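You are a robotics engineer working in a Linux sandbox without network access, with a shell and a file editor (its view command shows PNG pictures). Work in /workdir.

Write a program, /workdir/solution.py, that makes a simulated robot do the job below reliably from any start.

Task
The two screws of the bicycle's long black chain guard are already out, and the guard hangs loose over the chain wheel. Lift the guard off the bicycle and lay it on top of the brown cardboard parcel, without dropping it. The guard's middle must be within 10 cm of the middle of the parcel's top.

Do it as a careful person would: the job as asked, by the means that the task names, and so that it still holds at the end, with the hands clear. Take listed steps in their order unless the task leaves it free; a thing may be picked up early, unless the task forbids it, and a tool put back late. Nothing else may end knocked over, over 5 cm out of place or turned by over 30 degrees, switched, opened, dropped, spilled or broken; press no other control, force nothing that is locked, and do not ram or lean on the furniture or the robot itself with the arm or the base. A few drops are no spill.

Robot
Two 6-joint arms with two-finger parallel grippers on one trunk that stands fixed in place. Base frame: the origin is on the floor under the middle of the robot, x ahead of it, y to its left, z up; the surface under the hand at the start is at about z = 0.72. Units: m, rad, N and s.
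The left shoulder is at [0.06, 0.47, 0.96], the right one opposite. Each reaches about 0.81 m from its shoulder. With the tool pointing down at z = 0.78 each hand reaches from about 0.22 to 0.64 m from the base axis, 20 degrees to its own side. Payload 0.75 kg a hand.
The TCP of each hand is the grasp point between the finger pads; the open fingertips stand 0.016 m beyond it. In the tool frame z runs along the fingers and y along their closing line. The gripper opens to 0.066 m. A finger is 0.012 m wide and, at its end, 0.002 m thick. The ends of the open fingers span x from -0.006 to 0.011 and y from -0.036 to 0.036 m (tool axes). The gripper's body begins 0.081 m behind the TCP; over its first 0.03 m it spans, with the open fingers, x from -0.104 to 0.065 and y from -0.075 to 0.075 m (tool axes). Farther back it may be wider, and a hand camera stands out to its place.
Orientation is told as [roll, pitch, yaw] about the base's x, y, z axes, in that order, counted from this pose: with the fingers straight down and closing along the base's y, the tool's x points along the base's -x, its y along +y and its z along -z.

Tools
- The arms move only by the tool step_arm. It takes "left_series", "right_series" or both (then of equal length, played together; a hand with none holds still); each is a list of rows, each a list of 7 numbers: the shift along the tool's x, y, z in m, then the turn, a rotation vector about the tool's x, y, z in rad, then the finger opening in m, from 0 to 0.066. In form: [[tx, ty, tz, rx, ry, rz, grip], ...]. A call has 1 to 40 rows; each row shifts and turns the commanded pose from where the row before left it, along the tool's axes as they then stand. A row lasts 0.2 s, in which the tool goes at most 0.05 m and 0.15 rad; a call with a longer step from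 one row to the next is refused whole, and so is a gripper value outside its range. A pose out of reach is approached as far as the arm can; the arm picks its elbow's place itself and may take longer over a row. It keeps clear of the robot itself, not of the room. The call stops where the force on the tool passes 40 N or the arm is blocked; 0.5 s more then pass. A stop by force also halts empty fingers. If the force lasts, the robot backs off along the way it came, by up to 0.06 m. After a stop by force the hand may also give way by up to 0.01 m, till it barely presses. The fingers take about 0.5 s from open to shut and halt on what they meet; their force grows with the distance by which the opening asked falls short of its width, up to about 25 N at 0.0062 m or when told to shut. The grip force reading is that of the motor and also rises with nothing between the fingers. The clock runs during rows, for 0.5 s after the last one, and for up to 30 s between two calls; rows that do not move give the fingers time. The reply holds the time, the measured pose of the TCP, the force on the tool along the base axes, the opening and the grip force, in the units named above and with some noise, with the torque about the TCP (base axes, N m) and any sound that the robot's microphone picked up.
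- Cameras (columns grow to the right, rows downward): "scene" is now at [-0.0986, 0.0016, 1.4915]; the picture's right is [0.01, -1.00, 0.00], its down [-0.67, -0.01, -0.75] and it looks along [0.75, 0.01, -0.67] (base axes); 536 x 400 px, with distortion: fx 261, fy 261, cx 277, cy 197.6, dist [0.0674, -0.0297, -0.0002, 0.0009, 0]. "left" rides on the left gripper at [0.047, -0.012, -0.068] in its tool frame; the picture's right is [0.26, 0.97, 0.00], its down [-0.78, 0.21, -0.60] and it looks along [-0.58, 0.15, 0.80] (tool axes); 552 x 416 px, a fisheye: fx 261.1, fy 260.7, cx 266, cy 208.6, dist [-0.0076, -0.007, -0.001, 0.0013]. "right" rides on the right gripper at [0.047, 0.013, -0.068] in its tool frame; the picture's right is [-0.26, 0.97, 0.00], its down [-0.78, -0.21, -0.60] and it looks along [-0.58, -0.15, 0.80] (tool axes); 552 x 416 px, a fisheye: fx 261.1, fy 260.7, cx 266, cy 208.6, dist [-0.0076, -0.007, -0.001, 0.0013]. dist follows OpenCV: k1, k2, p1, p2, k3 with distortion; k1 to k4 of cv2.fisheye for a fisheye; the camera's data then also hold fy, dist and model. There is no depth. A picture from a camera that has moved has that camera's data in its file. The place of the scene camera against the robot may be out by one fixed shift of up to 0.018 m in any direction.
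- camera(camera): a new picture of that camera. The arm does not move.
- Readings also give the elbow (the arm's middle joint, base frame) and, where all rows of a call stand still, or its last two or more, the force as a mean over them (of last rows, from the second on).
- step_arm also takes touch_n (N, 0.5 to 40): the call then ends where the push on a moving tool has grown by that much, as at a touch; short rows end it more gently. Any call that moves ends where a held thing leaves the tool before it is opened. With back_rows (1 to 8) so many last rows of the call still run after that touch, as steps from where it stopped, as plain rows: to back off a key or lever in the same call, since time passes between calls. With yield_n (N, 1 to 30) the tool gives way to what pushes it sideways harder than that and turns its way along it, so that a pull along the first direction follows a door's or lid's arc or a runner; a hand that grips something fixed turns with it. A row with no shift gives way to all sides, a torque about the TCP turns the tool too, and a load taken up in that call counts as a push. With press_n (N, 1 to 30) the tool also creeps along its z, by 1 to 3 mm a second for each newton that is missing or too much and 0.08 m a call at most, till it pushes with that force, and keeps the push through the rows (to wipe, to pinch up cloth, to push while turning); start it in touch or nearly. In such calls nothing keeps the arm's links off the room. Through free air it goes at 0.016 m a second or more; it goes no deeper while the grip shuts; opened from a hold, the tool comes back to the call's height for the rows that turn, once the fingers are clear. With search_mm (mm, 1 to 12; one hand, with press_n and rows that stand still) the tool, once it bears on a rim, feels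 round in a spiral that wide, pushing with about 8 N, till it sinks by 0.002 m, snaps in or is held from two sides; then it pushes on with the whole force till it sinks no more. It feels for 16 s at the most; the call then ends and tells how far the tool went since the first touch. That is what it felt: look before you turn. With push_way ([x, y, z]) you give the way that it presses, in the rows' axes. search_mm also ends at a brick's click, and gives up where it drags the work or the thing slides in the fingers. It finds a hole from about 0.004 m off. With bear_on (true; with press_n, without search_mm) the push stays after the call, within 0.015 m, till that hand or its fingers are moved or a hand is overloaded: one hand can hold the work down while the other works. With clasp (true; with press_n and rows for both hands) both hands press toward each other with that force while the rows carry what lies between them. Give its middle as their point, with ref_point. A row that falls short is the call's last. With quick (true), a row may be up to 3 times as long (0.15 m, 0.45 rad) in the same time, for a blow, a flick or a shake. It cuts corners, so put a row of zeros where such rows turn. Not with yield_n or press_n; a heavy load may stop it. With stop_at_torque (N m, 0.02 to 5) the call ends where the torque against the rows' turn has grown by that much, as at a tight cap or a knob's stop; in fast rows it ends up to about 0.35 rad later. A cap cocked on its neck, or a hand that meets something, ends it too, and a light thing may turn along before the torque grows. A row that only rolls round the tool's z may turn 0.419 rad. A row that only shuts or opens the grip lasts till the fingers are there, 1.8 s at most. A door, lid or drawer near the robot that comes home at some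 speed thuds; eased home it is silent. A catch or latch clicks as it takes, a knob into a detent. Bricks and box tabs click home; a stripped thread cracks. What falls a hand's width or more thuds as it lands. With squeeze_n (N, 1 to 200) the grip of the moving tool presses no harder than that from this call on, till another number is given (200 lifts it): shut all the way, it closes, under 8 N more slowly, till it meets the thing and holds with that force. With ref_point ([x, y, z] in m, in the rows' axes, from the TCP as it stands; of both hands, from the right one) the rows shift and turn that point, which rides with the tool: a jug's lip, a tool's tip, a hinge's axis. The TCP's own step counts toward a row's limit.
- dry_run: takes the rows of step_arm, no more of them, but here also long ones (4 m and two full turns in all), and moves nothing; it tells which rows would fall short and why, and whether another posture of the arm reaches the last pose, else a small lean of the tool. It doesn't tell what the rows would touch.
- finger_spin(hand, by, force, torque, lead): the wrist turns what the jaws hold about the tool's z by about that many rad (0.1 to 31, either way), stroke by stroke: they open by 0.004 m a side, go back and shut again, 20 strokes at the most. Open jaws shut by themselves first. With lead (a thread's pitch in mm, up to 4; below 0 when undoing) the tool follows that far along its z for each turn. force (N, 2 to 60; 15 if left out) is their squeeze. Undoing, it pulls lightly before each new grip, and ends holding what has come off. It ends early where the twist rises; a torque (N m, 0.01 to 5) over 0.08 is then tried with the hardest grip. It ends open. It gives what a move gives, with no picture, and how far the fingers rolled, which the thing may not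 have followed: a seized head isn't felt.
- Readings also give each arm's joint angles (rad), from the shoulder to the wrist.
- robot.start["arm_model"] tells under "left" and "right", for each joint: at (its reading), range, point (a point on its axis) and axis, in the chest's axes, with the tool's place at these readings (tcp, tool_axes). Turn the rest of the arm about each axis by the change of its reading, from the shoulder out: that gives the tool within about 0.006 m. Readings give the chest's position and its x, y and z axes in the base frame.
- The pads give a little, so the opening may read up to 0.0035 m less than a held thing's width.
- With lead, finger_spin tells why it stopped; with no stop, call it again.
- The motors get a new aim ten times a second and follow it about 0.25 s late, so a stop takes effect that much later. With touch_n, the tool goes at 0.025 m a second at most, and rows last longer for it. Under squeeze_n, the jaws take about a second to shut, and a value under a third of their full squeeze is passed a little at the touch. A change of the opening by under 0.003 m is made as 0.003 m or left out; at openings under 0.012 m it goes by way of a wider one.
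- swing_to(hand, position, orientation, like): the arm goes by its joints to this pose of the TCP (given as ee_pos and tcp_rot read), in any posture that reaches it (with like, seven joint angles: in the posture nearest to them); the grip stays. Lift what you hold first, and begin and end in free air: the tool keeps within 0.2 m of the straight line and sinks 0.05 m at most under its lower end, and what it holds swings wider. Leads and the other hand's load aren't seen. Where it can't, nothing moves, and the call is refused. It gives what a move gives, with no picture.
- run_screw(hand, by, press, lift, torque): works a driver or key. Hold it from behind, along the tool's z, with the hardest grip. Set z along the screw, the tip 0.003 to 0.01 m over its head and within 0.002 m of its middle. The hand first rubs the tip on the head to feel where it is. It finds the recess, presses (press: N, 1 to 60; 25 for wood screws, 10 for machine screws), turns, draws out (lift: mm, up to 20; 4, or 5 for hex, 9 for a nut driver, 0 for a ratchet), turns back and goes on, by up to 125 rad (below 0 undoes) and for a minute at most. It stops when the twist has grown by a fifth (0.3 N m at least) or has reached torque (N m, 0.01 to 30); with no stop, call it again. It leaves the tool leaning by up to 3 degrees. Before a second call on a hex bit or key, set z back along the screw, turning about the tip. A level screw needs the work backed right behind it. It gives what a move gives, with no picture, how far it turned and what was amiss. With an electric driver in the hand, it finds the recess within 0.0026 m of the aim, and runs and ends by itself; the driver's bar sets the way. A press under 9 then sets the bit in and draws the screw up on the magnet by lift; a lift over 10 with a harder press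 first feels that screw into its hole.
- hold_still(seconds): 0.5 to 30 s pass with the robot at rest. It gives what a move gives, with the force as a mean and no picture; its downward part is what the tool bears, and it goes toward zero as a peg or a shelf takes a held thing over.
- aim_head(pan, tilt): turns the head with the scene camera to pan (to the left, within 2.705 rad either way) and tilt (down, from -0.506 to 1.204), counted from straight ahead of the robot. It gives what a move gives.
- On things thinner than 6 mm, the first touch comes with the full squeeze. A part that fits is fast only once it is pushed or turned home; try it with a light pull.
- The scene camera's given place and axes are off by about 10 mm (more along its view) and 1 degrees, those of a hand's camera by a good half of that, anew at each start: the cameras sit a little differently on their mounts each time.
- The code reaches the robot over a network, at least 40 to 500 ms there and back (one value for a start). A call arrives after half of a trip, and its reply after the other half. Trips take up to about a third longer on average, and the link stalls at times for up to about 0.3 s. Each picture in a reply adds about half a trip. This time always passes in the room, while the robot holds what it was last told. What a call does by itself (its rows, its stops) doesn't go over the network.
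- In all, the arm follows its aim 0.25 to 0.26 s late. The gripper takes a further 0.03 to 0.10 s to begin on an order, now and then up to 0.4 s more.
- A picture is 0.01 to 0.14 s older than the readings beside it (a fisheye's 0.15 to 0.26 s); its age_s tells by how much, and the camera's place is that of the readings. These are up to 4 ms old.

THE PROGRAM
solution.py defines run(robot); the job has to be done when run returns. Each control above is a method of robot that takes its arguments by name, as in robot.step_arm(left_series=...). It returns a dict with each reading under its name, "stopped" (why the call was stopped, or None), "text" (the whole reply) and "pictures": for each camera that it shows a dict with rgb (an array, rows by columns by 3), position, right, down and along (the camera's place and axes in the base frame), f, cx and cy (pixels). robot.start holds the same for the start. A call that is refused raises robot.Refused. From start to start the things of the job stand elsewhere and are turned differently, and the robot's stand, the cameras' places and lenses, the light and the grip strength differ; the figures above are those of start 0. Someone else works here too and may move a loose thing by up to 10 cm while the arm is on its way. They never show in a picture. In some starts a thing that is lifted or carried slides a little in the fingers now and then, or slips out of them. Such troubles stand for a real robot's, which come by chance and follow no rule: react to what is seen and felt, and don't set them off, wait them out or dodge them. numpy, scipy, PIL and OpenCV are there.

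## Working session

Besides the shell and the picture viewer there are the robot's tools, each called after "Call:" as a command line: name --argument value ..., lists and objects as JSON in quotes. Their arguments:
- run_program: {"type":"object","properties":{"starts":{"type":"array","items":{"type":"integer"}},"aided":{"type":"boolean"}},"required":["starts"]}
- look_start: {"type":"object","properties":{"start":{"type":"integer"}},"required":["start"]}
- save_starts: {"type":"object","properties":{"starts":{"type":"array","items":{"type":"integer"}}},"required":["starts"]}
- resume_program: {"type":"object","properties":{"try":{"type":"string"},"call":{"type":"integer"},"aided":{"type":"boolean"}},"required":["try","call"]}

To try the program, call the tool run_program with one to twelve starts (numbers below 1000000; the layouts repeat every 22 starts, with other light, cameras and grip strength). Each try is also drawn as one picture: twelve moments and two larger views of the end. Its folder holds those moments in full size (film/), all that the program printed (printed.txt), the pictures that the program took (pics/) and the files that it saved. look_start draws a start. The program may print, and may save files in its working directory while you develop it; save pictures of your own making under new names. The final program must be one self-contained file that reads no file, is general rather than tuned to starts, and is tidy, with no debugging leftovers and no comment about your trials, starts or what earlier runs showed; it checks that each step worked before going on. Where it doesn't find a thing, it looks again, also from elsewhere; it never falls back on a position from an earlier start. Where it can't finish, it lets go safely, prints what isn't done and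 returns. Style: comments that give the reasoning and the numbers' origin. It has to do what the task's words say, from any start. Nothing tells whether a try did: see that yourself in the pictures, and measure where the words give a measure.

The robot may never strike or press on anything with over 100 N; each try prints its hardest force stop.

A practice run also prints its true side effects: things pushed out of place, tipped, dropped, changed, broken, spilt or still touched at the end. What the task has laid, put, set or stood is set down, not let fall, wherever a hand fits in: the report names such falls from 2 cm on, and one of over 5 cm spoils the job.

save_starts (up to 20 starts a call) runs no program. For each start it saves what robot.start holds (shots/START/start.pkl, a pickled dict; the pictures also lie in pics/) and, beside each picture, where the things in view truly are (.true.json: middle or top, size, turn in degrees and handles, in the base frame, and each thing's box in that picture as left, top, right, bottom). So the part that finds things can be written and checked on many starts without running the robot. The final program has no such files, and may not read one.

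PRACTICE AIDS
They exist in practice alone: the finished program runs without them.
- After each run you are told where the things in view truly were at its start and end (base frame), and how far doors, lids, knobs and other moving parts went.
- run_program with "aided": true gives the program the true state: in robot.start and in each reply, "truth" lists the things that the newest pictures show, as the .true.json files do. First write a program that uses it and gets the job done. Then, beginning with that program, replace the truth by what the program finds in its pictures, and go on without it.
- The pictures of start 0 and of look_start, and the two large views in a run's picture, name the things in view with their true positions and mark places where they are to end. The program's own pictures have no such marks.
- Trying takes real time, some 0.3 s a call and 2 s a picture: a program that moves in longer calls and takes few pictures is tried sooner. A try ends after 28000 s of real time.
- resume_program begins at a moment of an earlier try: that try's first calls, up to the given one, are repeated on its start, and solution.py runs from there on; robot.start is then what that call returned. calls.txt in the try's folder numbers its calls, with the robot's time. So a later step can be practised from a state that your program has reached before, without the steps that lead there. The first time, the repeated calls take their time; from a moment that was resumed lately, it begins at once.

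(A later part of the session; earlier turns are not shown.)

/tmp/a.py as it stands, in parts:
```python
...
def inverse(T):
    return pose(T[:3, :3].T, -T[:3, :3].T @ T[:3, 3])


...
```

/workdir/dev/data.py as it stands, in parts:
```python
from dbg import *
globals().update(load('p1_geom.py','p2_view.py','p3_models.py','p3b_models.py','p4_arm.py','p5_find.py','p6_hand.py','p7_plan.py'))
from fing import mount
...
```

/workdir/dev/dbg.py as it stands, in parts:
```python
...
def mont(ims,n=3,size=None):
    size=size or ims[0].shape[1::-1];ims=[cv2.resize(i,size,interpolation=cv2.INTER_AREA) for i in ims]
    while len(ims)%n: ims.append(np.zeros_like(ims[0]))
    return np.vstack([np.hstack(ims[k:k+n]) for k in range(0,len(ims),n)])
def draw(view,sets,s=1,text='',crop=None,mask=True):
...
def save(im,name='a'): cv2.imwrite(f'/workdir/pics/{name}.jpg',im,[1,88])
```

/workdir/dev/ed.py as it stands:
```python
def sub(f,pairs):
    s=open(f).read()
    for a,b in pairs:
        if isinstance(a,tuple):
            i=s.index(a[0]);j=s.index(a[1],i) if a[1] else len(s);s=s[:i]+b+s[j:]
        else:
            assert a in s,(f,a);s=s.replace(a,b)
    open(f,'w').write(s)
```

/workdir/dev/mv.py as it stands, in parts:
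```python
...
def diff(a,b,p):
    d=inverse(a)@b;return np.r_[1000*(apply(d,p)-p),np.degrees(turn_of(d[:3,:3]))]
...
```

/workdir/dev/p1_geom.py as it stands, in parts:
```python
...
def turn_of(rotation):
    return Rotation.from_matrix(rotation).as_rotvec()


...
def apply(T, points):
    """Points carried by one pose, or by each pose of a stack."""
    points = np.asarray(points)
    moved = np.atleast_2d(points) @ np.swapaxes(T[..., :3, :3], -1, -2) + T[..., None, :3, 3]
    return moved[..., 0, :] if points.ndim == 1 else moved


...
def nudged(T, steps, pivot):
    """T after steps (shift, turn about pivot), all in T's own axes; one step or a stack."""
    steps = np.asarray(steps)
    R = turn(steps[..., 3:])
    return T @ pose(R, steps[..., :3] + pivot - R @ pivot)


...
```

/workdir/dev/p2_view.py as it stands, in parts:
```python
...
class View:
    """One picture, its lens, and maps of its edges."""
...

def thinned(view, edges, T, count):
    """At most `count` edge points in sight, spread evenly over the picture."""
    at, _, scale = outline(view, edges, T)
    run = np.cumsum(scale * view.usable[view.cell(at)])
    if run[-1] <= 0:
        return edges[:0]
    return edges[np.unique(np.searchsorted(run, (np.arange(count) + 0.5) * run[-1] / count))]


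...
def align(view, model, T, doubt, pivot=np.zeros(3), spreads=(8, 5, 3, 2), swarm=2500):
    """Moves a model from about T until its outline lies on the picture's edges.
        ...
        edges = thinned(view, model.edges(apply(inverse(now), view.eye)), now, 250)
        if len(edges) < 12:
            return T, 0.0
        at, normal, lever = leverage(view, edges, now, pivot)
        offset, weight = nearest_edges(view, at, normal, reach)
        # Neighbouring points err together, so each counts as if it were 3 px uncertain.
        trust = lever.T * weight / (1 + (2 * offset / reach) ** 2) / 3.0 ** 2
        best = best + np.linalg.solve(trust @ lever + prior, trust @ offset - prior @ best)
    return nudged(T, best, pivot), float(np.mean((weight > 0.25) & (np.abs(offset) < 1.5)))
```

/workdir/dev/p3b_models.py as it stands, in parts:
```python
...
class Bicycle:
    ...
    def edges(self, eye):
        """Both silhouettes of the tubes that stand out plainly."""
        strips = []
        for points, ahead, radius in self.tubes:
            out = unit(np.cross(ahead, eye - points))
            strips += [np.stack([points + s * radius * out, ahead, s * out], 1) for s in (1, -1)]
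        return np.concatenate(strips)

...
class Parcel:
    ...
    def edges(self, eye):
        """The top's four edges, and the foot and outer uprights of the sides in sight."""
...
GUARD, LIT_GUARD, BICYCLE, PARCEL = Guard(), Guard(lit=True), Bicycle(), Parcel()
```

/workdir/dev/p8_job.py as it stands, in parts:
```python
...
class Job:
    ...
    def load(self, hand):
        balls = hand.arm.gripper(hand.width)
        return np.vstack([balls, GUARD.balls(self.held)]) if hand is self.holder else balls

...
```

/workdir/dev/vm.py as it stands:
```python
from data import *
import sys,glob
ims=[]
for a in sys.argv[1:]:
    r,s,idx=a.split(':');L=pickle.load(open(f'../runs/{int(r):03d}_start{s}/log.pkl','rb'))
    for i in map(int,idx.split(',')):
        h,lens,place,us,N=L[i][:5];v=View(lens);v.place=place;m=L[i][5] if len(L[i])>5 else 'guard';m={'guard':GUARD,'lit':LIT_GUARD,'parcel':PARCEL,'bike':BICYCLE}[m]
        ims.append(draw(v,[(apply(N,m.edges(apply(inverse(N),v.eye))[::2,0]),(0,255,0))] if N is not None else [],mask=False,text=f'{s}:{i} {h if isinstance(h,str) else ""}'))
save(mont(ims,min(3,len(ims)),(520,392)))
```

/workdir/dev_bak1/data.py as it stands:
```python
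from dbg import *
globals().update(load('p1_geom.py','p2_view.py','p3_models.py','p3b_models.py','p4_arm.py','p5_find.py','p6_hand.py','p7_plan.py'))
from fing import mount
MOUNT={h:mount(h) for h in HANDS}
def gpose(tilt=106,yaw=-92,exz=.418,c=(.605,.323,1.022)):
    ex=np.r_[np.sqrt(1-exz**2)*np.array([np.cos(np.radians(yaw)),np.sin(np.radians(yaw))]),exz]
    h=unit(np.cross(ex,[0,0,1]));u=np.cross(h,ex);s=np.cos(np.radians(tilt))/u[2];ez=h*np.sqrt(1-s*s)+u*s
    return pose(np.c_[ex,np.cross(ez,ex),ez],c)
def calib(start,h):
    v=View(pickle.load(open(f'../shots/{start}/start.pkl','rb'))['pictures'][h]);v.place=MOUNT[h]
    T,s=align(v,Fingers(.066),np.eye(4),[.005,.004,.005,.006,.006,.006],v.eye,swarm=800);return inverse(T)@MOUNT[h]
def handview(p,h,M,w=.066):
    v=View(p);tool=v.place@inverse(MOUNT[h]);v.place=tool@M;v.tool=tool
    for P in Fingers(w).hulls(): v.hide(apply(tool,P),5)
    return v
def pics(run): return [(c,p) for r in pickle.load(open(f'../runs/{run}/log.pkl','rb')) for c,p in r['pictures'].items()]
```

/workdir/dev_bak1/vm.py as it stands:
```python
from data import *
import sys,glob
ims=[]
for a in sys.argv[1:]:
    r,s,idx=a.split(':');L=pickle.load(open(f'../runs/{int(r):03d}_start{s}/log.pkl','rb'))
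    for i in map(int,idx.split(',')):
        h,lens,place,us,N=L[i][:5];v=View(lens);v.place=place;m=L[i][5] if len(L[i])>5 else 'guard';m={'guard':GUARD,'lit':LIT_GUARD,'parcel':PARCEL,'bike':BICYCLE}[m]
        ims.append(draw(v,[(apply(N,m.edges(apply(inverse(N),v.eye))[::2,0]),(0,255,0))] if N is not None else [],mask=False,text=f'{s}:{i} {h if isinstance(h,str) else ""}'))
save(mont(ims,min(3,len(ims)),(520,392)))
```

Call:
run_program --starts '[264,268,271,273,276,278,281,283]'

```text
start 264: the program ran to its end; ended at 142 s after 71 calls; force stops 0; side effects: none; picture: runs/039_start264/film.png
truly, at the start (base frame, m): chain guard middle [0.605, 0.323, 1.022], turned -92.0 degrees; parcel middle [0.441, -0.056, 0.795], turned 61.0 degrees; rear guard bracket middle [0.599, 0.437, 1.11], turned to 0.0 degrees (shut 0.0, open 0.0); right pedal middle [0.512, 0.332, 0.942], turned to 0.0 degrees (shut 0.0, open 360.0); front wheel middle [0.622, -0.421, 1.063], turned to -0.6 degrees (shut 0.0, open 360.0); rear sprocket middle [0.615, 0.697, 1.112], turned to -2.3 degrees (shut 0.0, open 360.0); rear brake stirrup middle [0.659, 0.342, 1.053], slid to -0.0 (shut 0.0, open 0.004); rear wheel middle [0.662, 0.697, 1.112], turned to 0.0 degrees (shut 0.0, open 360.0); flat screwdriver middle [0.406, -0.474, 0.731], turned -30.0 degrees
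truly, at the end (base frame, m): chain guard middle [0.449, -0.062, 0.866], turned 15.0 degrees; parcel middle [0.441, -0.056, 0.795], turned 61.0 degrees; rear guard bracket middle [0.599, 0.437, 1.11], turned to -0.0 degrees (shut 0.0, open 0.0); front wheel middle [0.621, -0.421, 1.062], turned to -0.6 degrees (shut 0.0, open 360.0); right pedal middle [0.512, 0.328, 0.938], turned to 0.0 degrees (shut 0.0, open 360.0); spray bottle trigger middle [0.475, -0.736, 0.945], turned to -0.0 degrees (shut 0.0, open 20.0); rear sprocket middle [0.614, 0.697, 1.112], turned to -6.2 degrees (shut 0.0, open 360.0); rear brake stirrup middle [0.659, 0.342, 1.053], slid to -0.0 (shut 0.0, open 0.004); flat screwdriver middle [0.406, -0.474, 0.731], turned -30.0 degrees; rear wheel middle [0.661, 0.697, 1.112], turned to 0.0 degrees (shut 0.0, open 360.0)
truly, parts that move: rear guard bracket turns from 0 (shut) to 0 (open) degrees: 0 at the start, 0 to 0 on the way, -0 at the end; right pedal turns from 0 (shut) to 360 (open) degrees: 0 at the start, 0 to 0 on the way, 0 at the end; front wheel turns from 0 (shut) to 360 (open) degrees: -0.6 at the start, -0.6 to -0.6 on the way, -0.6 at the end; rear sprocket turns from 0 (shut) to 360 (open) degrees: -2.3 at the start, -6.2 to -2.3 on the way, -6.2 at the end; rear brake stirrup slides from 0 (shut) to 4 (open) mm: -0 at the start, -0 to -0 on the way, -0 at the end; rear wheel turns from 0 (shut) to 360 (open) degrees: 0 at the start, 0 to 0 on the way, 0 at the end; pedal crank turns from 0 (shut) to 360 (open) degrees: -1 at the start, -2.6 to -1 on the way, -2.6 at the end; long brake rod slides from -1 (shut) to 5 (open) mm: -0 at the start, -0 to -0 on the way, -0 at the end
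Setback: the guard is not where the hand expected it
Setback: no hand can get at the guard
Setback: no hand can get at the guard

start 268: the program ran to its end; ended at 163 s after 112 calls; force stops 0; side effects: chain guard is still touched; picture: runs/039_start268/film.png
truly, at the start (base frame, m): chain guard middle [0.605, 0.123, 1.022], turned -92.0 degrees; parcel middle [0.456, -0.118, 0.795], turned 30.0 degrees; stand catch middle [0.58, 0.531, 1.092], turned to -0.0 degrees (shut 0.0, open 90.0); rear sprocket middle [0.615, 0.497, 1.112], turned to -2.3 degrees (shut 0.0, open 360.0); rear wheel middle [0.662, 0.497, 1.112], turned to 0.0 degrees (shut 0.0, open 360.0); front wheel middle [0.622, -0.621, 1.063], turned to -0.6 degrees (shut 0.0, open 360.0); rear guard bracket middle [0.599, 0.237, 1.11], turned to 0.0 degrees (shut 0.0, open 0.0); front brake stirrup middle [0.639, -0.448, 1.407], slid to -0.0 (shut 0.0, open 0.004)
truly, at the end (base frame, m): chain guard middle [0.405, -0.041, 1.317], turned 32.0 degrees; parcel middle [0.456, -0.118, 0.795], turned 30.0 degrees; bicycle middle [0.662, 0.224, 1.34], turned -90.0 degrees; long brake rod middle [0.639, -0.185, 1.269], slid to -0.0 (shut -0.001, open 0.005); front guard bracket middle [0.608, -0.1, 1.087], turned to 0.0 degrees (shut 0.0, open 0.0); rear guard bracket middle [0.599, 0.237, 1.11], turned to -0.0 degrees (shut 0.0, open 0.0); pedal crank middle [0.649, -0.003, 1.058], turned to -3.3 degrees (shut 0.0, open 360.0); front brake lever middle [0.546, -0.171, 1.609], turned to -0.0 degrees (shut 0.0, open 14.0); rear brake stirrup middle [0.659, 0.142, 1.053], slid to -0.0 (shut 0.0, open 0.004); right pedal middle [0.512, 0.127, 0.937], turned to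 0.0 degrees (shut 0.0, open 360.0); left pedal middle [0.811, -0.133, 1.18], turned to 0.0 degrees (shut 0.0, open 360.0)
truly, parts that move: stand catch turns from 0 (shut) to 90 (open) degrees: -0 at the start, -0 to -0 on the way, -0 at the end; rear sprocket turns from 0 (shut) to 360 (open) degrees: -2.3 at the start, -7.8 to -2.3 on the way, -7.8 at the end; rear wheel turns from 0 (shut) to 360 (open) degrees: 0 at the start, 0 to 0 on the way, 0 at the end; front wheel turns from 0 (shut) to 360 (open) degrees: -0.6 at the start, -0.6 to -0.6 on the way, -0.6 at the end; rear guard bracket turns from 0 (shut) to 0 (open) degrees: 0 at the start, 0 to 0 on the way, -0 at the end; front brake stirrup slides from 0 (shut) to 4 (open) mm: -0 at the start, -0 to -0 on the way, -0 at the end; right pedal turns from 0 (shut) to 360 (open) degrees: 0 at the start, 0 to 0 on the way, 0 at the end; rear brake stirrup slides from 0 (shut) to 4 (open) mm: -0 at the start, -0 to -0 on the way, -0 at the end
Setback: there is no free way for the arm
Setback: the guard is not where the hand expected it
Setback: the guard is not where the hand expected it
Setback: the guard is not where the hand expected it

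start 271: the program ran to its end; ended at 190 s after 118 calls; force stops 0; side effects: chain guard is still touched; picture: runs/039_start271/film.png
truly, at the start (base frame, m): chain guard middle [0.624, 0.162, 1.022], turned -47.0 degrees; parcel middle [0.685, -0.166, 0.795], turned -137.0 degrees; bicycle stand middle [0.411, 0.453, 0.887], turned to -0.0 degrees (shut 0.0, open 72.0); brown rag middle [0.467, 0.345, 0.735], its own corners [[0.486, 0.395, 0.721], [0.418, 0.438, 0.72], [0.439, 0.34, 0.721], [0.545, 0.351, 0.722]], 25% lying open; short screw middle [0.585, 0.376, 0.724], turned -15.0 degrees; brass valve nut middle [0.591, 0.427, 0.723], turned -35.0 degrees; stand catch middle [0.317, 0.432, 1.092], turned to -0.0 degrees (shut 0.0, open 90.0); pliers handle middle [0.637, 0.335, 0.729], turned to -0.0 degrees (shut -13.0, open 22.0); combination pliers middle [0.651, 0.36, 0.728], turned -45.0 degrees; rear sprocket middle [0.366, 0.433, 1.112], turned to -2.3 degrees (shut 0.0, open 360.0); rear wheel middle [0.399, 0.466, 1.112], turned to 0.0 degrees (shut 0.0, open 360.0); right pedal middle [0.552, 0.102, 0.942], turned to 0.0 degrees (shut 0.0, open 360.0)
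truly, at the end (base frame, m): chain guard middle [0.348, -0.016, 1.143], turned -4.0 degrees; parcel middle [0.685, -0.166, 0.795], turned -137.0 degrees; right pedal middle [0.553, 0.101, 0.941], turned to 0.0 degrees (shut 0.0, open 360.0); rear guard bracket middle [0.539, 0.238, 1.11], turned to -0.0 degrees (shut 0.0, open 0.0); rear brake stirrup middle [0.649, 0.213, 1.053], slid to -0.0 (shut 0.0, open 0.004); pedal crank middle [0.744, 0.103, 1.058], turned to -1.4 degrees (shut 0.0, open 360.0); rear sprocket middle [0.366, 0.433, 1.112], turned to -3.4 degrees (shut 0.0, open 360.0); stand catch middle [0.317, 0.432, 1.092], turned to -0.0 degrees (shut 0.0, open 90.0); rear wheel middle [0.399, 0.466, 1.112], turned to 0.0 degrees (shut 0.0, open 360.0); bicycle middle [0.592, 0.273, 1.34], turned -45.0 degrees
truly, parts that move: bicycle stand turns from 0 (shut) to 72 (open) degrees: -0 at the start, -0 to -0 on the way, -0 at the end; stand catch turns from 0 (shut) to 90 (open) degrees: -0 at the start, -0 to -0 on the way, -0 at the end; pliers handle turns from -13 (shut) to 22 (open) degrees: -0 at the start, -0 to -0 on the way, -0 at the end; rear sprocket turns from 0 (shut) to 360 (open) degrees: -2.3 at the start, -3.4 to -2.3 on the way, -3.4 at the end; rear wheel turns from 0 (shut) to 360 (open) degrees: 0 at the start, 0 to 0 on the way, 0 at the end; right pedal turns from 0 (shut) to 360 (open) degrees: 0 at the start, 0 to 0 on the way, 0 at the end; rear guard bracket turns from 0 (shut) to 0 (open) degrees: 0 at the start, 0 to 0 on the way, -0 at the end; rear brake stirrup slides from 0 (shut) to 4 (open) mm: -0 at the start, -0 to -0 on the way, -0 at the end
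Setback: the guard is not where the hand expected it
Setback: the guard is not where the hand expected it
Setback: the guard is not where the hand expected it
Setback: the guard is not where the hand expected it

start 273: the program ran to its end; ended at 215 s after 116 calls; force stops 0; side effects: chain guard is still touched; picture: runs/039_start273/film.png
truly, at the start (base frame, m): chain guard middle [0.705, 0.223, 1.022], turned -92.0 degrees; parcel middle [0.556, -0.077, 0.795], turned -148.0 degrees; stand catch middle [0.68, 0.631, 1.092], turned to -0.0 degrees (shut 0.0, open 90.0); rear guard bracket middle [0.699, 0.337, 1.11], turned to 0.0 degrees (shut 0.0, open 0.0); front wheel middle [0.722, -0.521, 1.063], turned to -0.6 degrees (shut 0.0, open 360.0); rear sprocket middle [0.715, 0.597, 1.112], turned to -2.3 degrees (shut 0.0, open 360.0); right pedal middle [0.612, 0.232, 0.942], turned to 0.0 degrees (shut 0.0, open 360.0)
truly, at the end (base frame, m): chain guard middle [0.287, -0.214, 1.072], turned -162.0 degrees; parcel middle [0.556, -0.077, 0.795], turned -148.0 degrees; long brake rod middle [0.739, -0.085, 1.269], slid to -0.0 (shut -0.001, open 0.005); front wheel middle [0.722, -0.521, 1.062], turned to -0.6 degrees (shut 0.0, open 360.0); front brake stirrup middle [0.739, -0.348, 1.406], slid to -0.0 (shut 0.0, open 0.004); upper bell crank middle [0.74, -0.225, 1.423], turned to -0.0 degrees (shut -3.0, open 15.0); rear guard screw middle [0.5, -0.4, 0.727], turned -90.0 degrees
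truly, parts that move: stand catch turns from 0 (shut) to 90 (open) degrees: -0 at the start, -0 to -0 on the way, -0 at the end; rear guard bracket turns from 0 (shut) to 0 (open) degrees: 0 at the start, 0 to 0 on the way, -0 at the end; front wheel turns from 0 (shut) to 360 (open) degrees: -0.6 at the start, -0.6 to -0.6 on the way, -0.6 at the end; rear sprocket turns from 0 (shut) to 360 (open) degrees: -2.3 at the start, -6.5 to -2.3 on the way, -6.5 at the end; right pedal turns from 0 (shut) to 360 (open) degrees: 0 at the start, 0 to 0 on the way, 0 at the end; rear brake stirrup slides from 0 (shut) to 4 (open) mm: -0 at the start, -0 to -0 on the way, -0 at the end; pedal crank turns from 0 (shut) to 360 (open) degrees: -1 at the start, -2.7 to -1 on the way, -2.7 at the end; long brake rod slides from -1 (shut) to 5 (open) mm: -0 at the start, -0 to -0 on the way, -0 at the end
Setback: the guard is not where the hand expected it
Setback: the guard is not where the hand expected it
Setback: the guard is not where the hand expected it
Setback: the guard is not where the hand expected it

start 276: the program ran to its end; ended at 146 s after 70 calls; force stops 0; side effects: none; picture: runs/039_start276/film.png
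truly, at the start (base frame, m): chain guard middle [0.555, 0.073, 1.022], turned -92.0 degrees; parcel middle [0.434, -0.14, 0.795], turned 61.0 degrees; stand catch middle [0.53, 0.481, 1.092], turned to -0.0 degrees (shut 0.0, open 90.0); rear sprocket middle [0.565, 0.447, 1.112], turned to -2.3 degrees (shut 0.0, open 360.0); rear wheel middle [0.612, 0.447, 1.112], turned to 0.0 degrees (shut 0.0, open 360.0); front wheel middle [0.572, -0.671, 1.063], turned to -0.6 degrees (shut 0.0, open 360.0); rear guard bracket middle [0.549, 0.187, 1.11], turned to 0.0 degrees (shut 0.0, open 0.0); front brake stirrup middle [0.589, -0.498, 1.407], slid to -0.0 (shut 0.0, open 0.004); long brake rod middle [0.589, -0.235, 1.269], slid to -0.0 (shut -0.001, open 0.005); upper bell crank middle [0.59, -0.375, 1.423], turned to -0.0 degrees (shut -3.0, open 15.0); bicycle stand middle [0.611, 0.43, 0.887], turned to -0.0 degrees (shut 0.0, open 72.0)
truly, at the end (base frame, m): chain guard middle [0.422, -0.189, 0.885], turned 147.0 degrees; parcel middle [0.434, -0.14, 0.795], turned 61.0 degrees; stand catch middle [0.53, 0.481, 1.092], turned to -0.0 degrees (shut 0.0, open 90.0); rear sprocket middle [0.565, 0.447, 1.113], turned to -6.2 degrees (shut 0.0, open 360.0); rear wheel middle [0.612, 0.447, 1.112], turned to 0.0 degrees (shut 0.0, open 360.0); front wheel middle [0.572, -0.671, 1.063], turned to -0.6 degrees (shut 0.0, open 360.0); rear guard bracket middle [0.55, 0.187, 1.11], turned to -0.0 degrees (shut 0.0, open 0.0); front brake stirrup middle [0.589, -0.498, 1.407], slid to -0.0 (shut 0.0, open 0.004); long brake rod middle [0.59, -0.235, 1.269], slid to -0.0 (shut -0.001, open 0.005); front guard bracket middle [0.558, -0.15, 1.087], turned to 0.0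 degrees (shut 0.0, open 0.0); bicycle stand middle [0.611, 0.43, 0.887], turned to -0.0 degrees (shut 0.0, open 72.0)
truly, parts that move: stand catch turns from 0 (shut) to 90 (open) degrees: -0 at the start, -0 to -0 on the way, -0 at the end; rear sprocket turns from 0 (shut) to 360 (open) degrees: -2.3 at the start, -6.2 to -2.3 on the way, -6.2 at the end; rear wheel turns from 0 (shut) to 360 (open) degrees: 0 at the start, 0 to 0 on the way, 0 at the end; front wheel turns from 0 (shut) to 360 (open) degrees: -0.6 at the start, -0.6 to -0.6 on the way, -0.6 at the end; rear guard bracket turns from 0 (shut) to 0 (open) degrees: 0 at the start, 0 to 0 on the way, -0 at the end; front brake stirrup slides from 0 (shut) to 4 (open) mm: -0 at the start, -0 to -0 on the way, -0 at the end; long brake rod slides from -1 (shut) to 5 (open) mm: -0 at the start, -0 to -0 on the way, -0 at the end; upper bell crank turns from -3 (shut) to 15 (open) degrees: -0 at the start, -0 to -0 on the way, -0 at the end
Setback: the arm stopped: out of reach
The guard lies on the parcel.

start 278: the program ran to its end; ended at 135 s after 63 calls; force stops 0; side effects: none; picture: runs/039_start278/film.png
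truly, at the start (base frame, m): chain guard middle [0.555, 0.073, 1.022], turned -92.0 degrees; parcel middle [0.414, -0.124, 0.795], turned 162.0 degrees; stand catch middle [0.53, 0.481, 1.092], turned to -0.0 degrees (shut 0.0, open 90.0); rear sprocket middle [0.565, 0.447, 1.112], turned to -2.3 degrees (shut 0.0, open 360.0); rear wheel middle [0.612, 0.447, 1.112], turned to 0.0 degrees (shut 0.0, open 360.0); front wheel middle [0.572, -0.671, 1.063], turned to -0.6 degrees (shut 0.0, open 360.0); rear guard bracket middle [0.549, 0.187, 1.11], turned to 0.0 degrees (shut 0.0, open 0.0); front brake stirrup middle [0.589, -0.498, 1.407], slid to -0.0 (shut 0.0, open 0.004); long brake rod middle [0.589, -0.235, 1.269], slid to -0.0 (shut -0.001, open 0.005); upper bell crank middle [0.59, -0.375, 1.423], turned to -0.0 degrees (shut -3.0, open 15.0); bicycle stand middle [0.611, 0.43, 0.887], turned to -0.0 degrees (shut 0.0, open 72.0)
truly, at the end (base frame, m): chain guard middle [0.367, -0.126, 0.885], turned 116.0 degrees; parcel middle [0.414, -0.124, 0.795], turned 162.0 degrees; rear sprocket middle [0.565, 0.447, 1.113], turned to -4.6 degrees (shut 0.0, open 360.0); rear wheel middle [0.612, 0.447, 1.112], turned to 0.0 degrees (shut 0.0, open 360.0); front wheel middle [0.572, -0.671, 1.063], turned to -0.6 degrees (shut 0.0, open 360.0); front brake stirrup middle [0.59, -0.498, 1.407], slid to -0.0 (shut 0.0, open 0.004); rear guard bracket middle [0.55, 0.188, 1.11], turned to -0.0 degrees (shut 0.0, open 0.0); long brake rod middle [0.59, -0.235, 1.269], slid to -0.0 (shut -0.001, open 0.005); front guard bracket middle [0.558, -0.15, 1.087], turned to 0.0 degrees (shut 0.0, open 0.0); bicycle stand middle [0.611, 0.43, 0.887], turned to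 -0.0 degrees (shut 0.0, open 72.0)
truly, parts that move: stand catch turns from 0 (shut) to 90 (open) degrees: -0 at the start, -0 to -0 on the way, -0 at the end; rear sprocket turns from 0 (shut) to 360 (open) degrees: -2.3 at the start, -4.6 to -2.3 on the way, -4.6 at the end; rear wheel turns from 0 (shut) to 360 (open) degrees: 0 at the start, 0 to 0 on the way, 0 at the end; front wheel turns from 0 (shut) to 360 (open) degrees: -0.6 at the start, -0.6 to -0.6 on the way, -0.6 at the end; rear guard bracket turns from 0 (shut) to 0 (open) degrees: 0 at the start, 0 to 0 on the way, -0 at the end; front brake stirrup slides from 0 (shut) to 4 (open) mm: -0 at the start, -0 to -0 on the way, -0 at the end; long brake rod slides from -1 (shut) to 5 (open) mm: -0 at the start, -0 to -0 on the way, -0 at the end; upper bell crank turns from -3 (shut) to 15 (open) degrees: -0 at the start, -0 to -0 on the way, -0 at the end
The guard lies on the parcel.

start 281: the program ran to its end; ended at 228 s after 117 calls; force stops 0; side effects: chain guard is still touched; picture: runs/039_start281/film.png
truly, at the start (base frame, m): chain guard middle [0.655, 0.173, 1.022], turned -92.0 degrees; parcel middle [0.558, -0.226, 0.795], turned 41.0 degrees; stand catch middle [0.63, 0.581, 1.092], turned to -0.0 degrees (shut 0.0, open 90.0); rear sprocket middle [0.665, 0.547, 1.112], turned to -2.3 degrees (shut 0.0, open 360.0); front wheel middle [0.672, -0.571, 1.063], turned to -0.6 degrees (shut 0.0, open 360.0); rear guard bracket middle [0.649, 0.287, 1.11], turned to 0.0 degrees (shut 0.0, open 0.0); rear wheel middle [0.712, 0.547, 1.112], turned to 0.0 degrees (shut 0.0, open 360.0); right pedal middle [0.562, 0.182, 0.942], turned to 0.0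 degrees (shut 0.0, open 360.0)
truly, at the end (base frame, m): chain guard middle [0.287, -0.207, 1.077], turned -141.0 degrees; parcel middle [0.558, -0.226, 0.795], turned 41.0 degrees; long brake rod middle [0.689, -0.135, 1.269], slid to -0.0 (shut -0.001, open 0.005); upper bell crank middle [0.69, -0.275, 1.423], turned to -0.0 degrees (shut -3.0, open 15.0); front brake stirrup middle [0.689, -0.398, 1.407], slid to -0.0 (shut 0.0, open 0.004); front wheel middle [0.672, -0.571, 1.062], turned to -0.6 degrees (shut 0.0, open 360.0); right pedal middle [0.562, 0.178, 0.938], turned to 0.0 degrees (shut 0.0, open 360.0); pedal crank middle [0.699, 0.047, 1.058], turned to -2.8 degrees (shut 0.0, open 360.0)
truly, parts that move: stand catch turns from 0 (shut) to 90 (open) degrees: -0 at the start, -0 to -0 on the way, -0 at the end; rear sprocket turns from 0 (shut) to 360 (open) degrees: -2.3 at the start, -6.7 to -2.3 on the way, -6.7 at the end; front wheel turns from 0 (shut) to 360 (open) degrees: -0.6 at the start, -0.6 to -0.6 on the way, -0.6 at the end; rear guard bracket turns from 0 (shut) to 0 (open) degrees: 0 at the start, 0 to 0 on the way, -0 at the end; rear wheel turns from 0 (shut) to 360 (open) degrees: 0 at the start, 0 to 0 on the way, 0 at the end; right pedal turns from 0 (shut) to 360 (open) degrees: 0 at the start, 0 to 0 on the way, 0 at the end; rear brake stirrup slides from 0 (shut) to 4 (open) mm: -0 at the start, -0 to -0 on the way, -0 at the end; pedal crank turns from 0 (shut) to 360 (open) degrees: -1 at the start, -2.8 to -1 on the way, -2.8 at the end
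Setback: the guard is not where the hand expected it
Setback: the guard is not where the hand expected it
Setback: the guard is not where the hand expected it
Setback: the guard is not where the hand expected it

start 283: the program ran to its end; ended at 132 s after 66 calls; force stops 0; side effects: none; picture: runs/039_start283/film.png
truly, at the start (base frame, m): chain guard middle [0.605, 0.073, 1.022], turned -92.0 degrees; parcel middle [0.477, -0.249, 0.795], turned -102.0 degrees; stand catch middle [0.58, 0.481, 1.092], turned to -0.0 degrees (shut 0.0, open 90.0); rear sprocket middle [0.615, 0.447, 1.112], turned to -2.3 degrees (shut 0.0, open 360.0); rear wheel middle [0.662, 0.447, 1.112], turned to 0.0 degrees (shut 0.0, open 360.0); front wheel middle [0.622, -0.671, 1.063], turned to -0.6 degrees (shut 0.0, open 360.0); rear guard bracket middle [0.599, 0.187, 1.11], turned to 0.0 degrees (shut 0.0, open 0.0); front brake stirrup middle [0.639, -0.498, 1.407], slid to -0.0 (shut 0.0, open 0.004); long brake rod middle [0.639, -0.235, 1.269], slid to -0.0 (shut -0.001, open 0.005)
truly, at the end (base frame, m): chain guard middle [0.457, -0.228, 0.885], turned 92.0 degrees; parcel middle [0.477, -0.249, 0.795], turned -102.0 degrees; rear wheel middle [0.662, 0.447, 1.112], turned to 0.0 degrees (shut 0.0, open 360.0); front wheel middle [0.622, -0.671, 1.062], turned to -0.6 degrees (shut 0.0, open 360.0); front brake stirrup middle [0.638, -0.498, 1.406], slid to -0.0 (shut 0.0, open 0.004); rear guard bracket middle [0.599, 0.187, 1.11], turned to -0.0 degrees (shut 0.0, open 0.0); long brake rod middle [0.639, -0.235, 1.269], slid to -0.0 (shut -0.001, open 0.005)
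truly, parts that move: stand catch turns from 0 (shut) to 90 (open) degrees: -0 at the start, -0 to -0 on the way, -0 at the end; rear sprocket turns from 0 (shut) to 360 (open) degrees: -2.3 at the start, -10 to -2.3 on the way, -10 at the end; rear wheel turns from 0 (shut) to 360 (open) degrees: 0 at the start, 0 to 0 on the way, 0 at the end; front wheel turns from 0 (shut) to 360 (open) degrees: -0.6 at the start, -0.6 to -0.6 on the way, -0.6 at the end; rear guard bracket turns from 0 (shut) to 0 (open) degrees: 0 at the start, 0 to 0 on the way, -0 at the end; front brake stirrup slides from 0 (shut) to 4 (open) mm: -0 at the start, -0 to -0 on the way, -0 at the end; long brake rod slides from -1 (shut) to 5 (open) mm: -0 at the start, -0 to -0 on the way, -0 at the end; right pedal turns from 0 (shut) to 360 (open) degrees: 0 at the start, 0 to 0 on the way, 0 at the end
The guard lies on the parcel.
```

```bash
cd /workdir/runs; for s in 268 271 273 281; do echo == $s; grep -v "^ \[" 039_start$s/dbg.txt | sed -n '6,15p' | cut -c1-100; done; echo; grep -v "^ \[" 039_start264/dbg.txt | sed -n '6,22p' | cut -c1-80
```

```text
== 268
[4] see 0.72 37,65,15
[5] hold 0.71 44,59,1 z28,-96,-4
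[6] parcel 1.00 [ 0.457 -0.107  0.87 ] tilt0
costs 4.0 2.0
meet 2.1 2 [[0.31, -0.13, 0.94], [0.35, 0.93, 0.01], [-0.88, 0.33, 0.34], [0.28, -0.02, 1.26]]
[7] hold 0.99 44,59,1 z93,-37,-6
SETBACK there is no free way for the arm
[8] hold 0.99 44,59,1 z93,-37,-6
[9] parcel 1.00 [ 0.457 -0.107  0.87 ] tilt0
costs 6.9 2.0
== 271
[4] see 0.77 34,62,14
[5] hold 0.69 44,58,1 z45,-89,-9
[6] parcel 1.00 [ 0.69  -0.151  0.87 ] tilt0
costs inf 3.6
meet 2.1 4 [[0.97, -0.1, -0.22], [0.13, 0.98, 0.14], [0.2, -0.16, 0.97], [0.41, 0.03, 1.2]]
[7] hold 1.00 44,58,2 z86,-47,-20
[8] see 0.24 31,-106,63
[9] see 0.36 18,-159,48
[10] see 0.38 31,-163,56
[11] see 0.26 13,-156,56
== 273
[4] see 0.85 34,62,15
[5] hold 0.89 44,63,-0 z36,-93,10
[6] parcel 1.00 [ 0.57  -0.083  0.87 ] tilt0
costs 6.0 2.2
meet 1.9 3 [[0.9, -0.13, 0.41], [0.12, 0.99, 0.05], [-0.41, 0.0, 0.91], [0.37, -0.12, 1.2]]
[7] hold 0.89 44,63,-1 z95,-29,8
[8] see 0.36 39,-105,45
[9] see 0.36 58,-119,44
[10] see 0.34 59,-121,44
[11] see 0.31 58,-130,39
== 281
[4] hold 0.71 44,61,-0 z42,-90,7
[5] parcel 1.00 [ 0.554 -0.235  0.87 ] tilt0
costs inf 1.6
meet 1.8 3 [[0.9, -0.13, 0.41], [0.12, 0.99, 0.05], [-0.41, 0.0, 0.91], [0.37, -0.12, 1.2]]
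[6] hold 0.89 44,61,0 z97,-23,-6
[7] see 0.28 50,-112,36
[8] see 0.21 51,-140,39
[9] see 0.30 54,-121,36
[10] see 0.21 59,-133,39
SETBACK the guard is not where the hand expected it

[4] see 0.74 42,66,15
[5] hold 0.87 43,58,1 z2,-100,-6
[6] parcel 1.00 [ 0.435 -0.067  0.87 ] tilt0
costs 2.4 1.5
place c2.4 at[20  0 -1] roll35 yaw-48
[7] parcel 1.00 [ 0.436 -0.066  0.87 ] tilt0
[8] hold 0.91 46,59,0 z2,-100,-3
[9] parcel 0.54 [ 0.458 -0.082  0.88 ] tilt4
place c2.2 at[20  0  1] roll40 yaw-48
[10] survey [ 591 -890  893] [436 -66]
pick right 75 [4.1]
[11] see 0.10 122,76,-77
[12] see 0.09 136,80,-102
[13] see 0.06 131,70,-84
[14] see 0.10 129,72,-82
SETBACK the guard is not where the hand expected it
[15] survey [ 578 -889  880] [437 -67]
```

```bash
cd /workdir/dev; python3 vm.py 39:273:5,7,8 39:271:7 39:264:10 39:268:7; cat ../runs/039_start273/calls.txt | sed -n '24,34p' | tr '\n' ';'
```

```text
24 51.4 s hold_still;25 51.7 s camera;26 53.7 s aim_head;27 54.0 s camera;28 63.4 s step_arm;29 64.6 s hold_still;30 64.9 s camera;31 69.1 s step_arm;32 78.1 s step_arm;33 79.3 s hold_still;34 79.5 s camera;
```

View /workdir/pics/a.jpg

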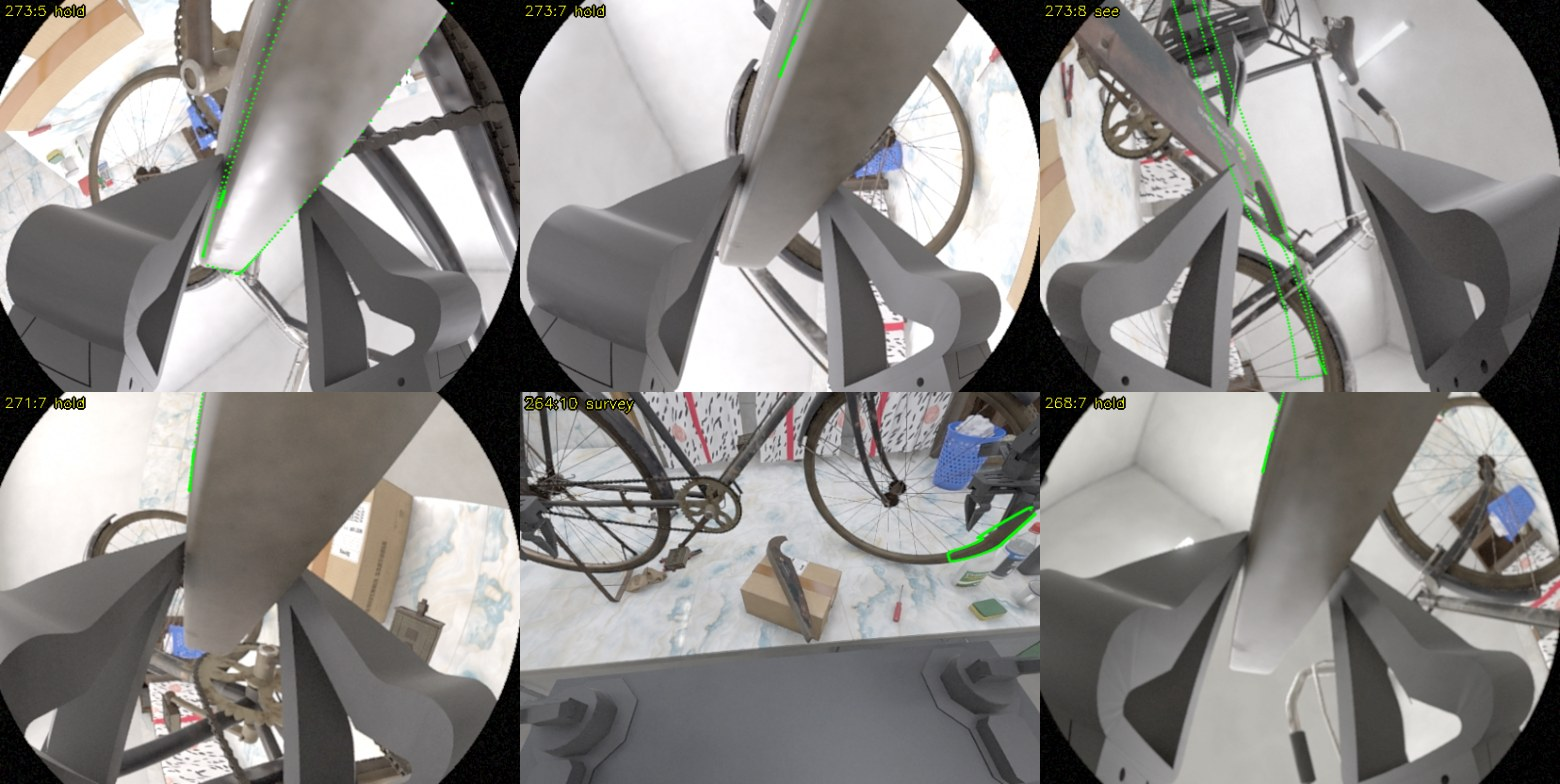

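```bash
cd /workdir/dev; python3 - <<'E'
from ed import sub
sub('p2_view.py',[('''def thinned(view, edges, T, count):
    """At most `count` edge points in sight, spread evenly over the picture."""
''','''def thinned(view, edges, T, count):
    """At most `count` edge points in sight, spread evenly over the picture."""
'''),
('''    return nudged(T, best, pivot), float(np.mean((weight > 0.25) & (np.abs(offset) < 1.5)))''',
'''    # A short piece of outline fits almost anywhere, so it counts as part of 180 px at least.
    length = np.minimum(np.linalg.norm(np.diff(at, axis=0), axis=1), 8).sum()
    return nudged(T, best, pivot), np.mean((weight > 0.25) & (np.abs(offset) < 1.5)) * min(length / 180, 1)''')])
E
cat > h1.py <<'E'
from data import *
import glob,sys
class NB(Guard):
    def misfit(s,v,p): return 0.0
nb=NB();ims=[]
for f in sorted(glob.glob('../runs/039*/log.pkl')+glob.glob('../runs/035*/log.pkl')):
    L=[(i,l) for i,l in enumerate(pickle.load(open(f,'rb'))) if l[0]=='hold'][:2]
    if len(L)<2: continue
    P=inverse(L[0][1][2])@L[0][1][4];o=f[8:20]
    for i,(h,lens,place,us,N,m) in L:
        v=View(lens);v.place=place;v.usable=us;G=place@P;piv=np.array([.044,.06,0])
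        for M in (GUARD,nb):
            T,s=align(v,M,G,[.004]*3+[.06]*3,piv);o+=f' | {s:.2f} {np.degrees(turn_of((inverse(G)@T)[:3,:3])).round().astype(int)}'
        if s<.7: ims.append(draw(v,[(apply(T,GUARD.edges(apply(inverse(T),v.eye))[::2,0]),(0,255,0))],mask=False,text=o[:12]+str(i)))
    print(o)
save(mont(ims[:6],3,(520,392)))
E
python3 h1.py
```

```text
035_start133 | 0.72 [0 0 0] | 0.72 [0 0 1] | 0.87 [-4 -1  2] | 0.89 [ 0 -1  1]
035_start135 | 0.86 [0 0 0] | 0.86 [0 0 0] | 0.00 [0 0 0] | 0.00 [0 0 0]
035_start138 | 0.78 [0 0 0] | 0.73 [0 0 0] | 0.00 [0 0 0] | 0.00 [0 0 0]
035_start141 | 0.83 [0 0 0] | 0.85 [0 0 0] | 0.00 [0 0 0] | 0.00 [0 0 0]
035_start143 | 0.76 [0 0 0] | 0.73 [0 0 1] | 0.00 [0 0 0] | 0.00 [0 0 0]
039_start264 | 0.84 [0 0 0] | 0.86 [0 0 0] | 0.00 [0 0 0] | 0.00 [0 0 0]
039_start268 | 0.86 [-1  0  0] | 0.85 [-1  0  0] | 0.45 [-1 -1  2] | 0.88 [-2  0  0]
039_start271 | 0.83 [-7  0  0] | 0.83 [-7  0  0] | 0.64 [-6  0  0] | 0.69 [-6  0  1]
039_start273 | 0.89 [0 0 0] | 0.90 [0 0 0] | 0.64 [-2  2 -3] | 0.83 [-1  0  0]
039_start276 | 0.81 [0 0 0] | 0.78 [0 0 1] | 0.79 [-2  1 -1] | 0.87 [-1  0  0]
039_start278 | 0.88 [-2  0  0] | 0.89 [-2  0  0] | 0.87 [0 0 0] | 0.91 [0 0 0]
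039_start281 | 0.69 [0 0 0] | 0.71 [0 0 0] | 0.49 [-7  2 -3] | 0.84 [-6  0  0]
039_start283 | 0.65 [0 0 0] | 0.64 [0 0 0] | 0.68 [-1  0  2] | 0.67 [0 0 1]
```

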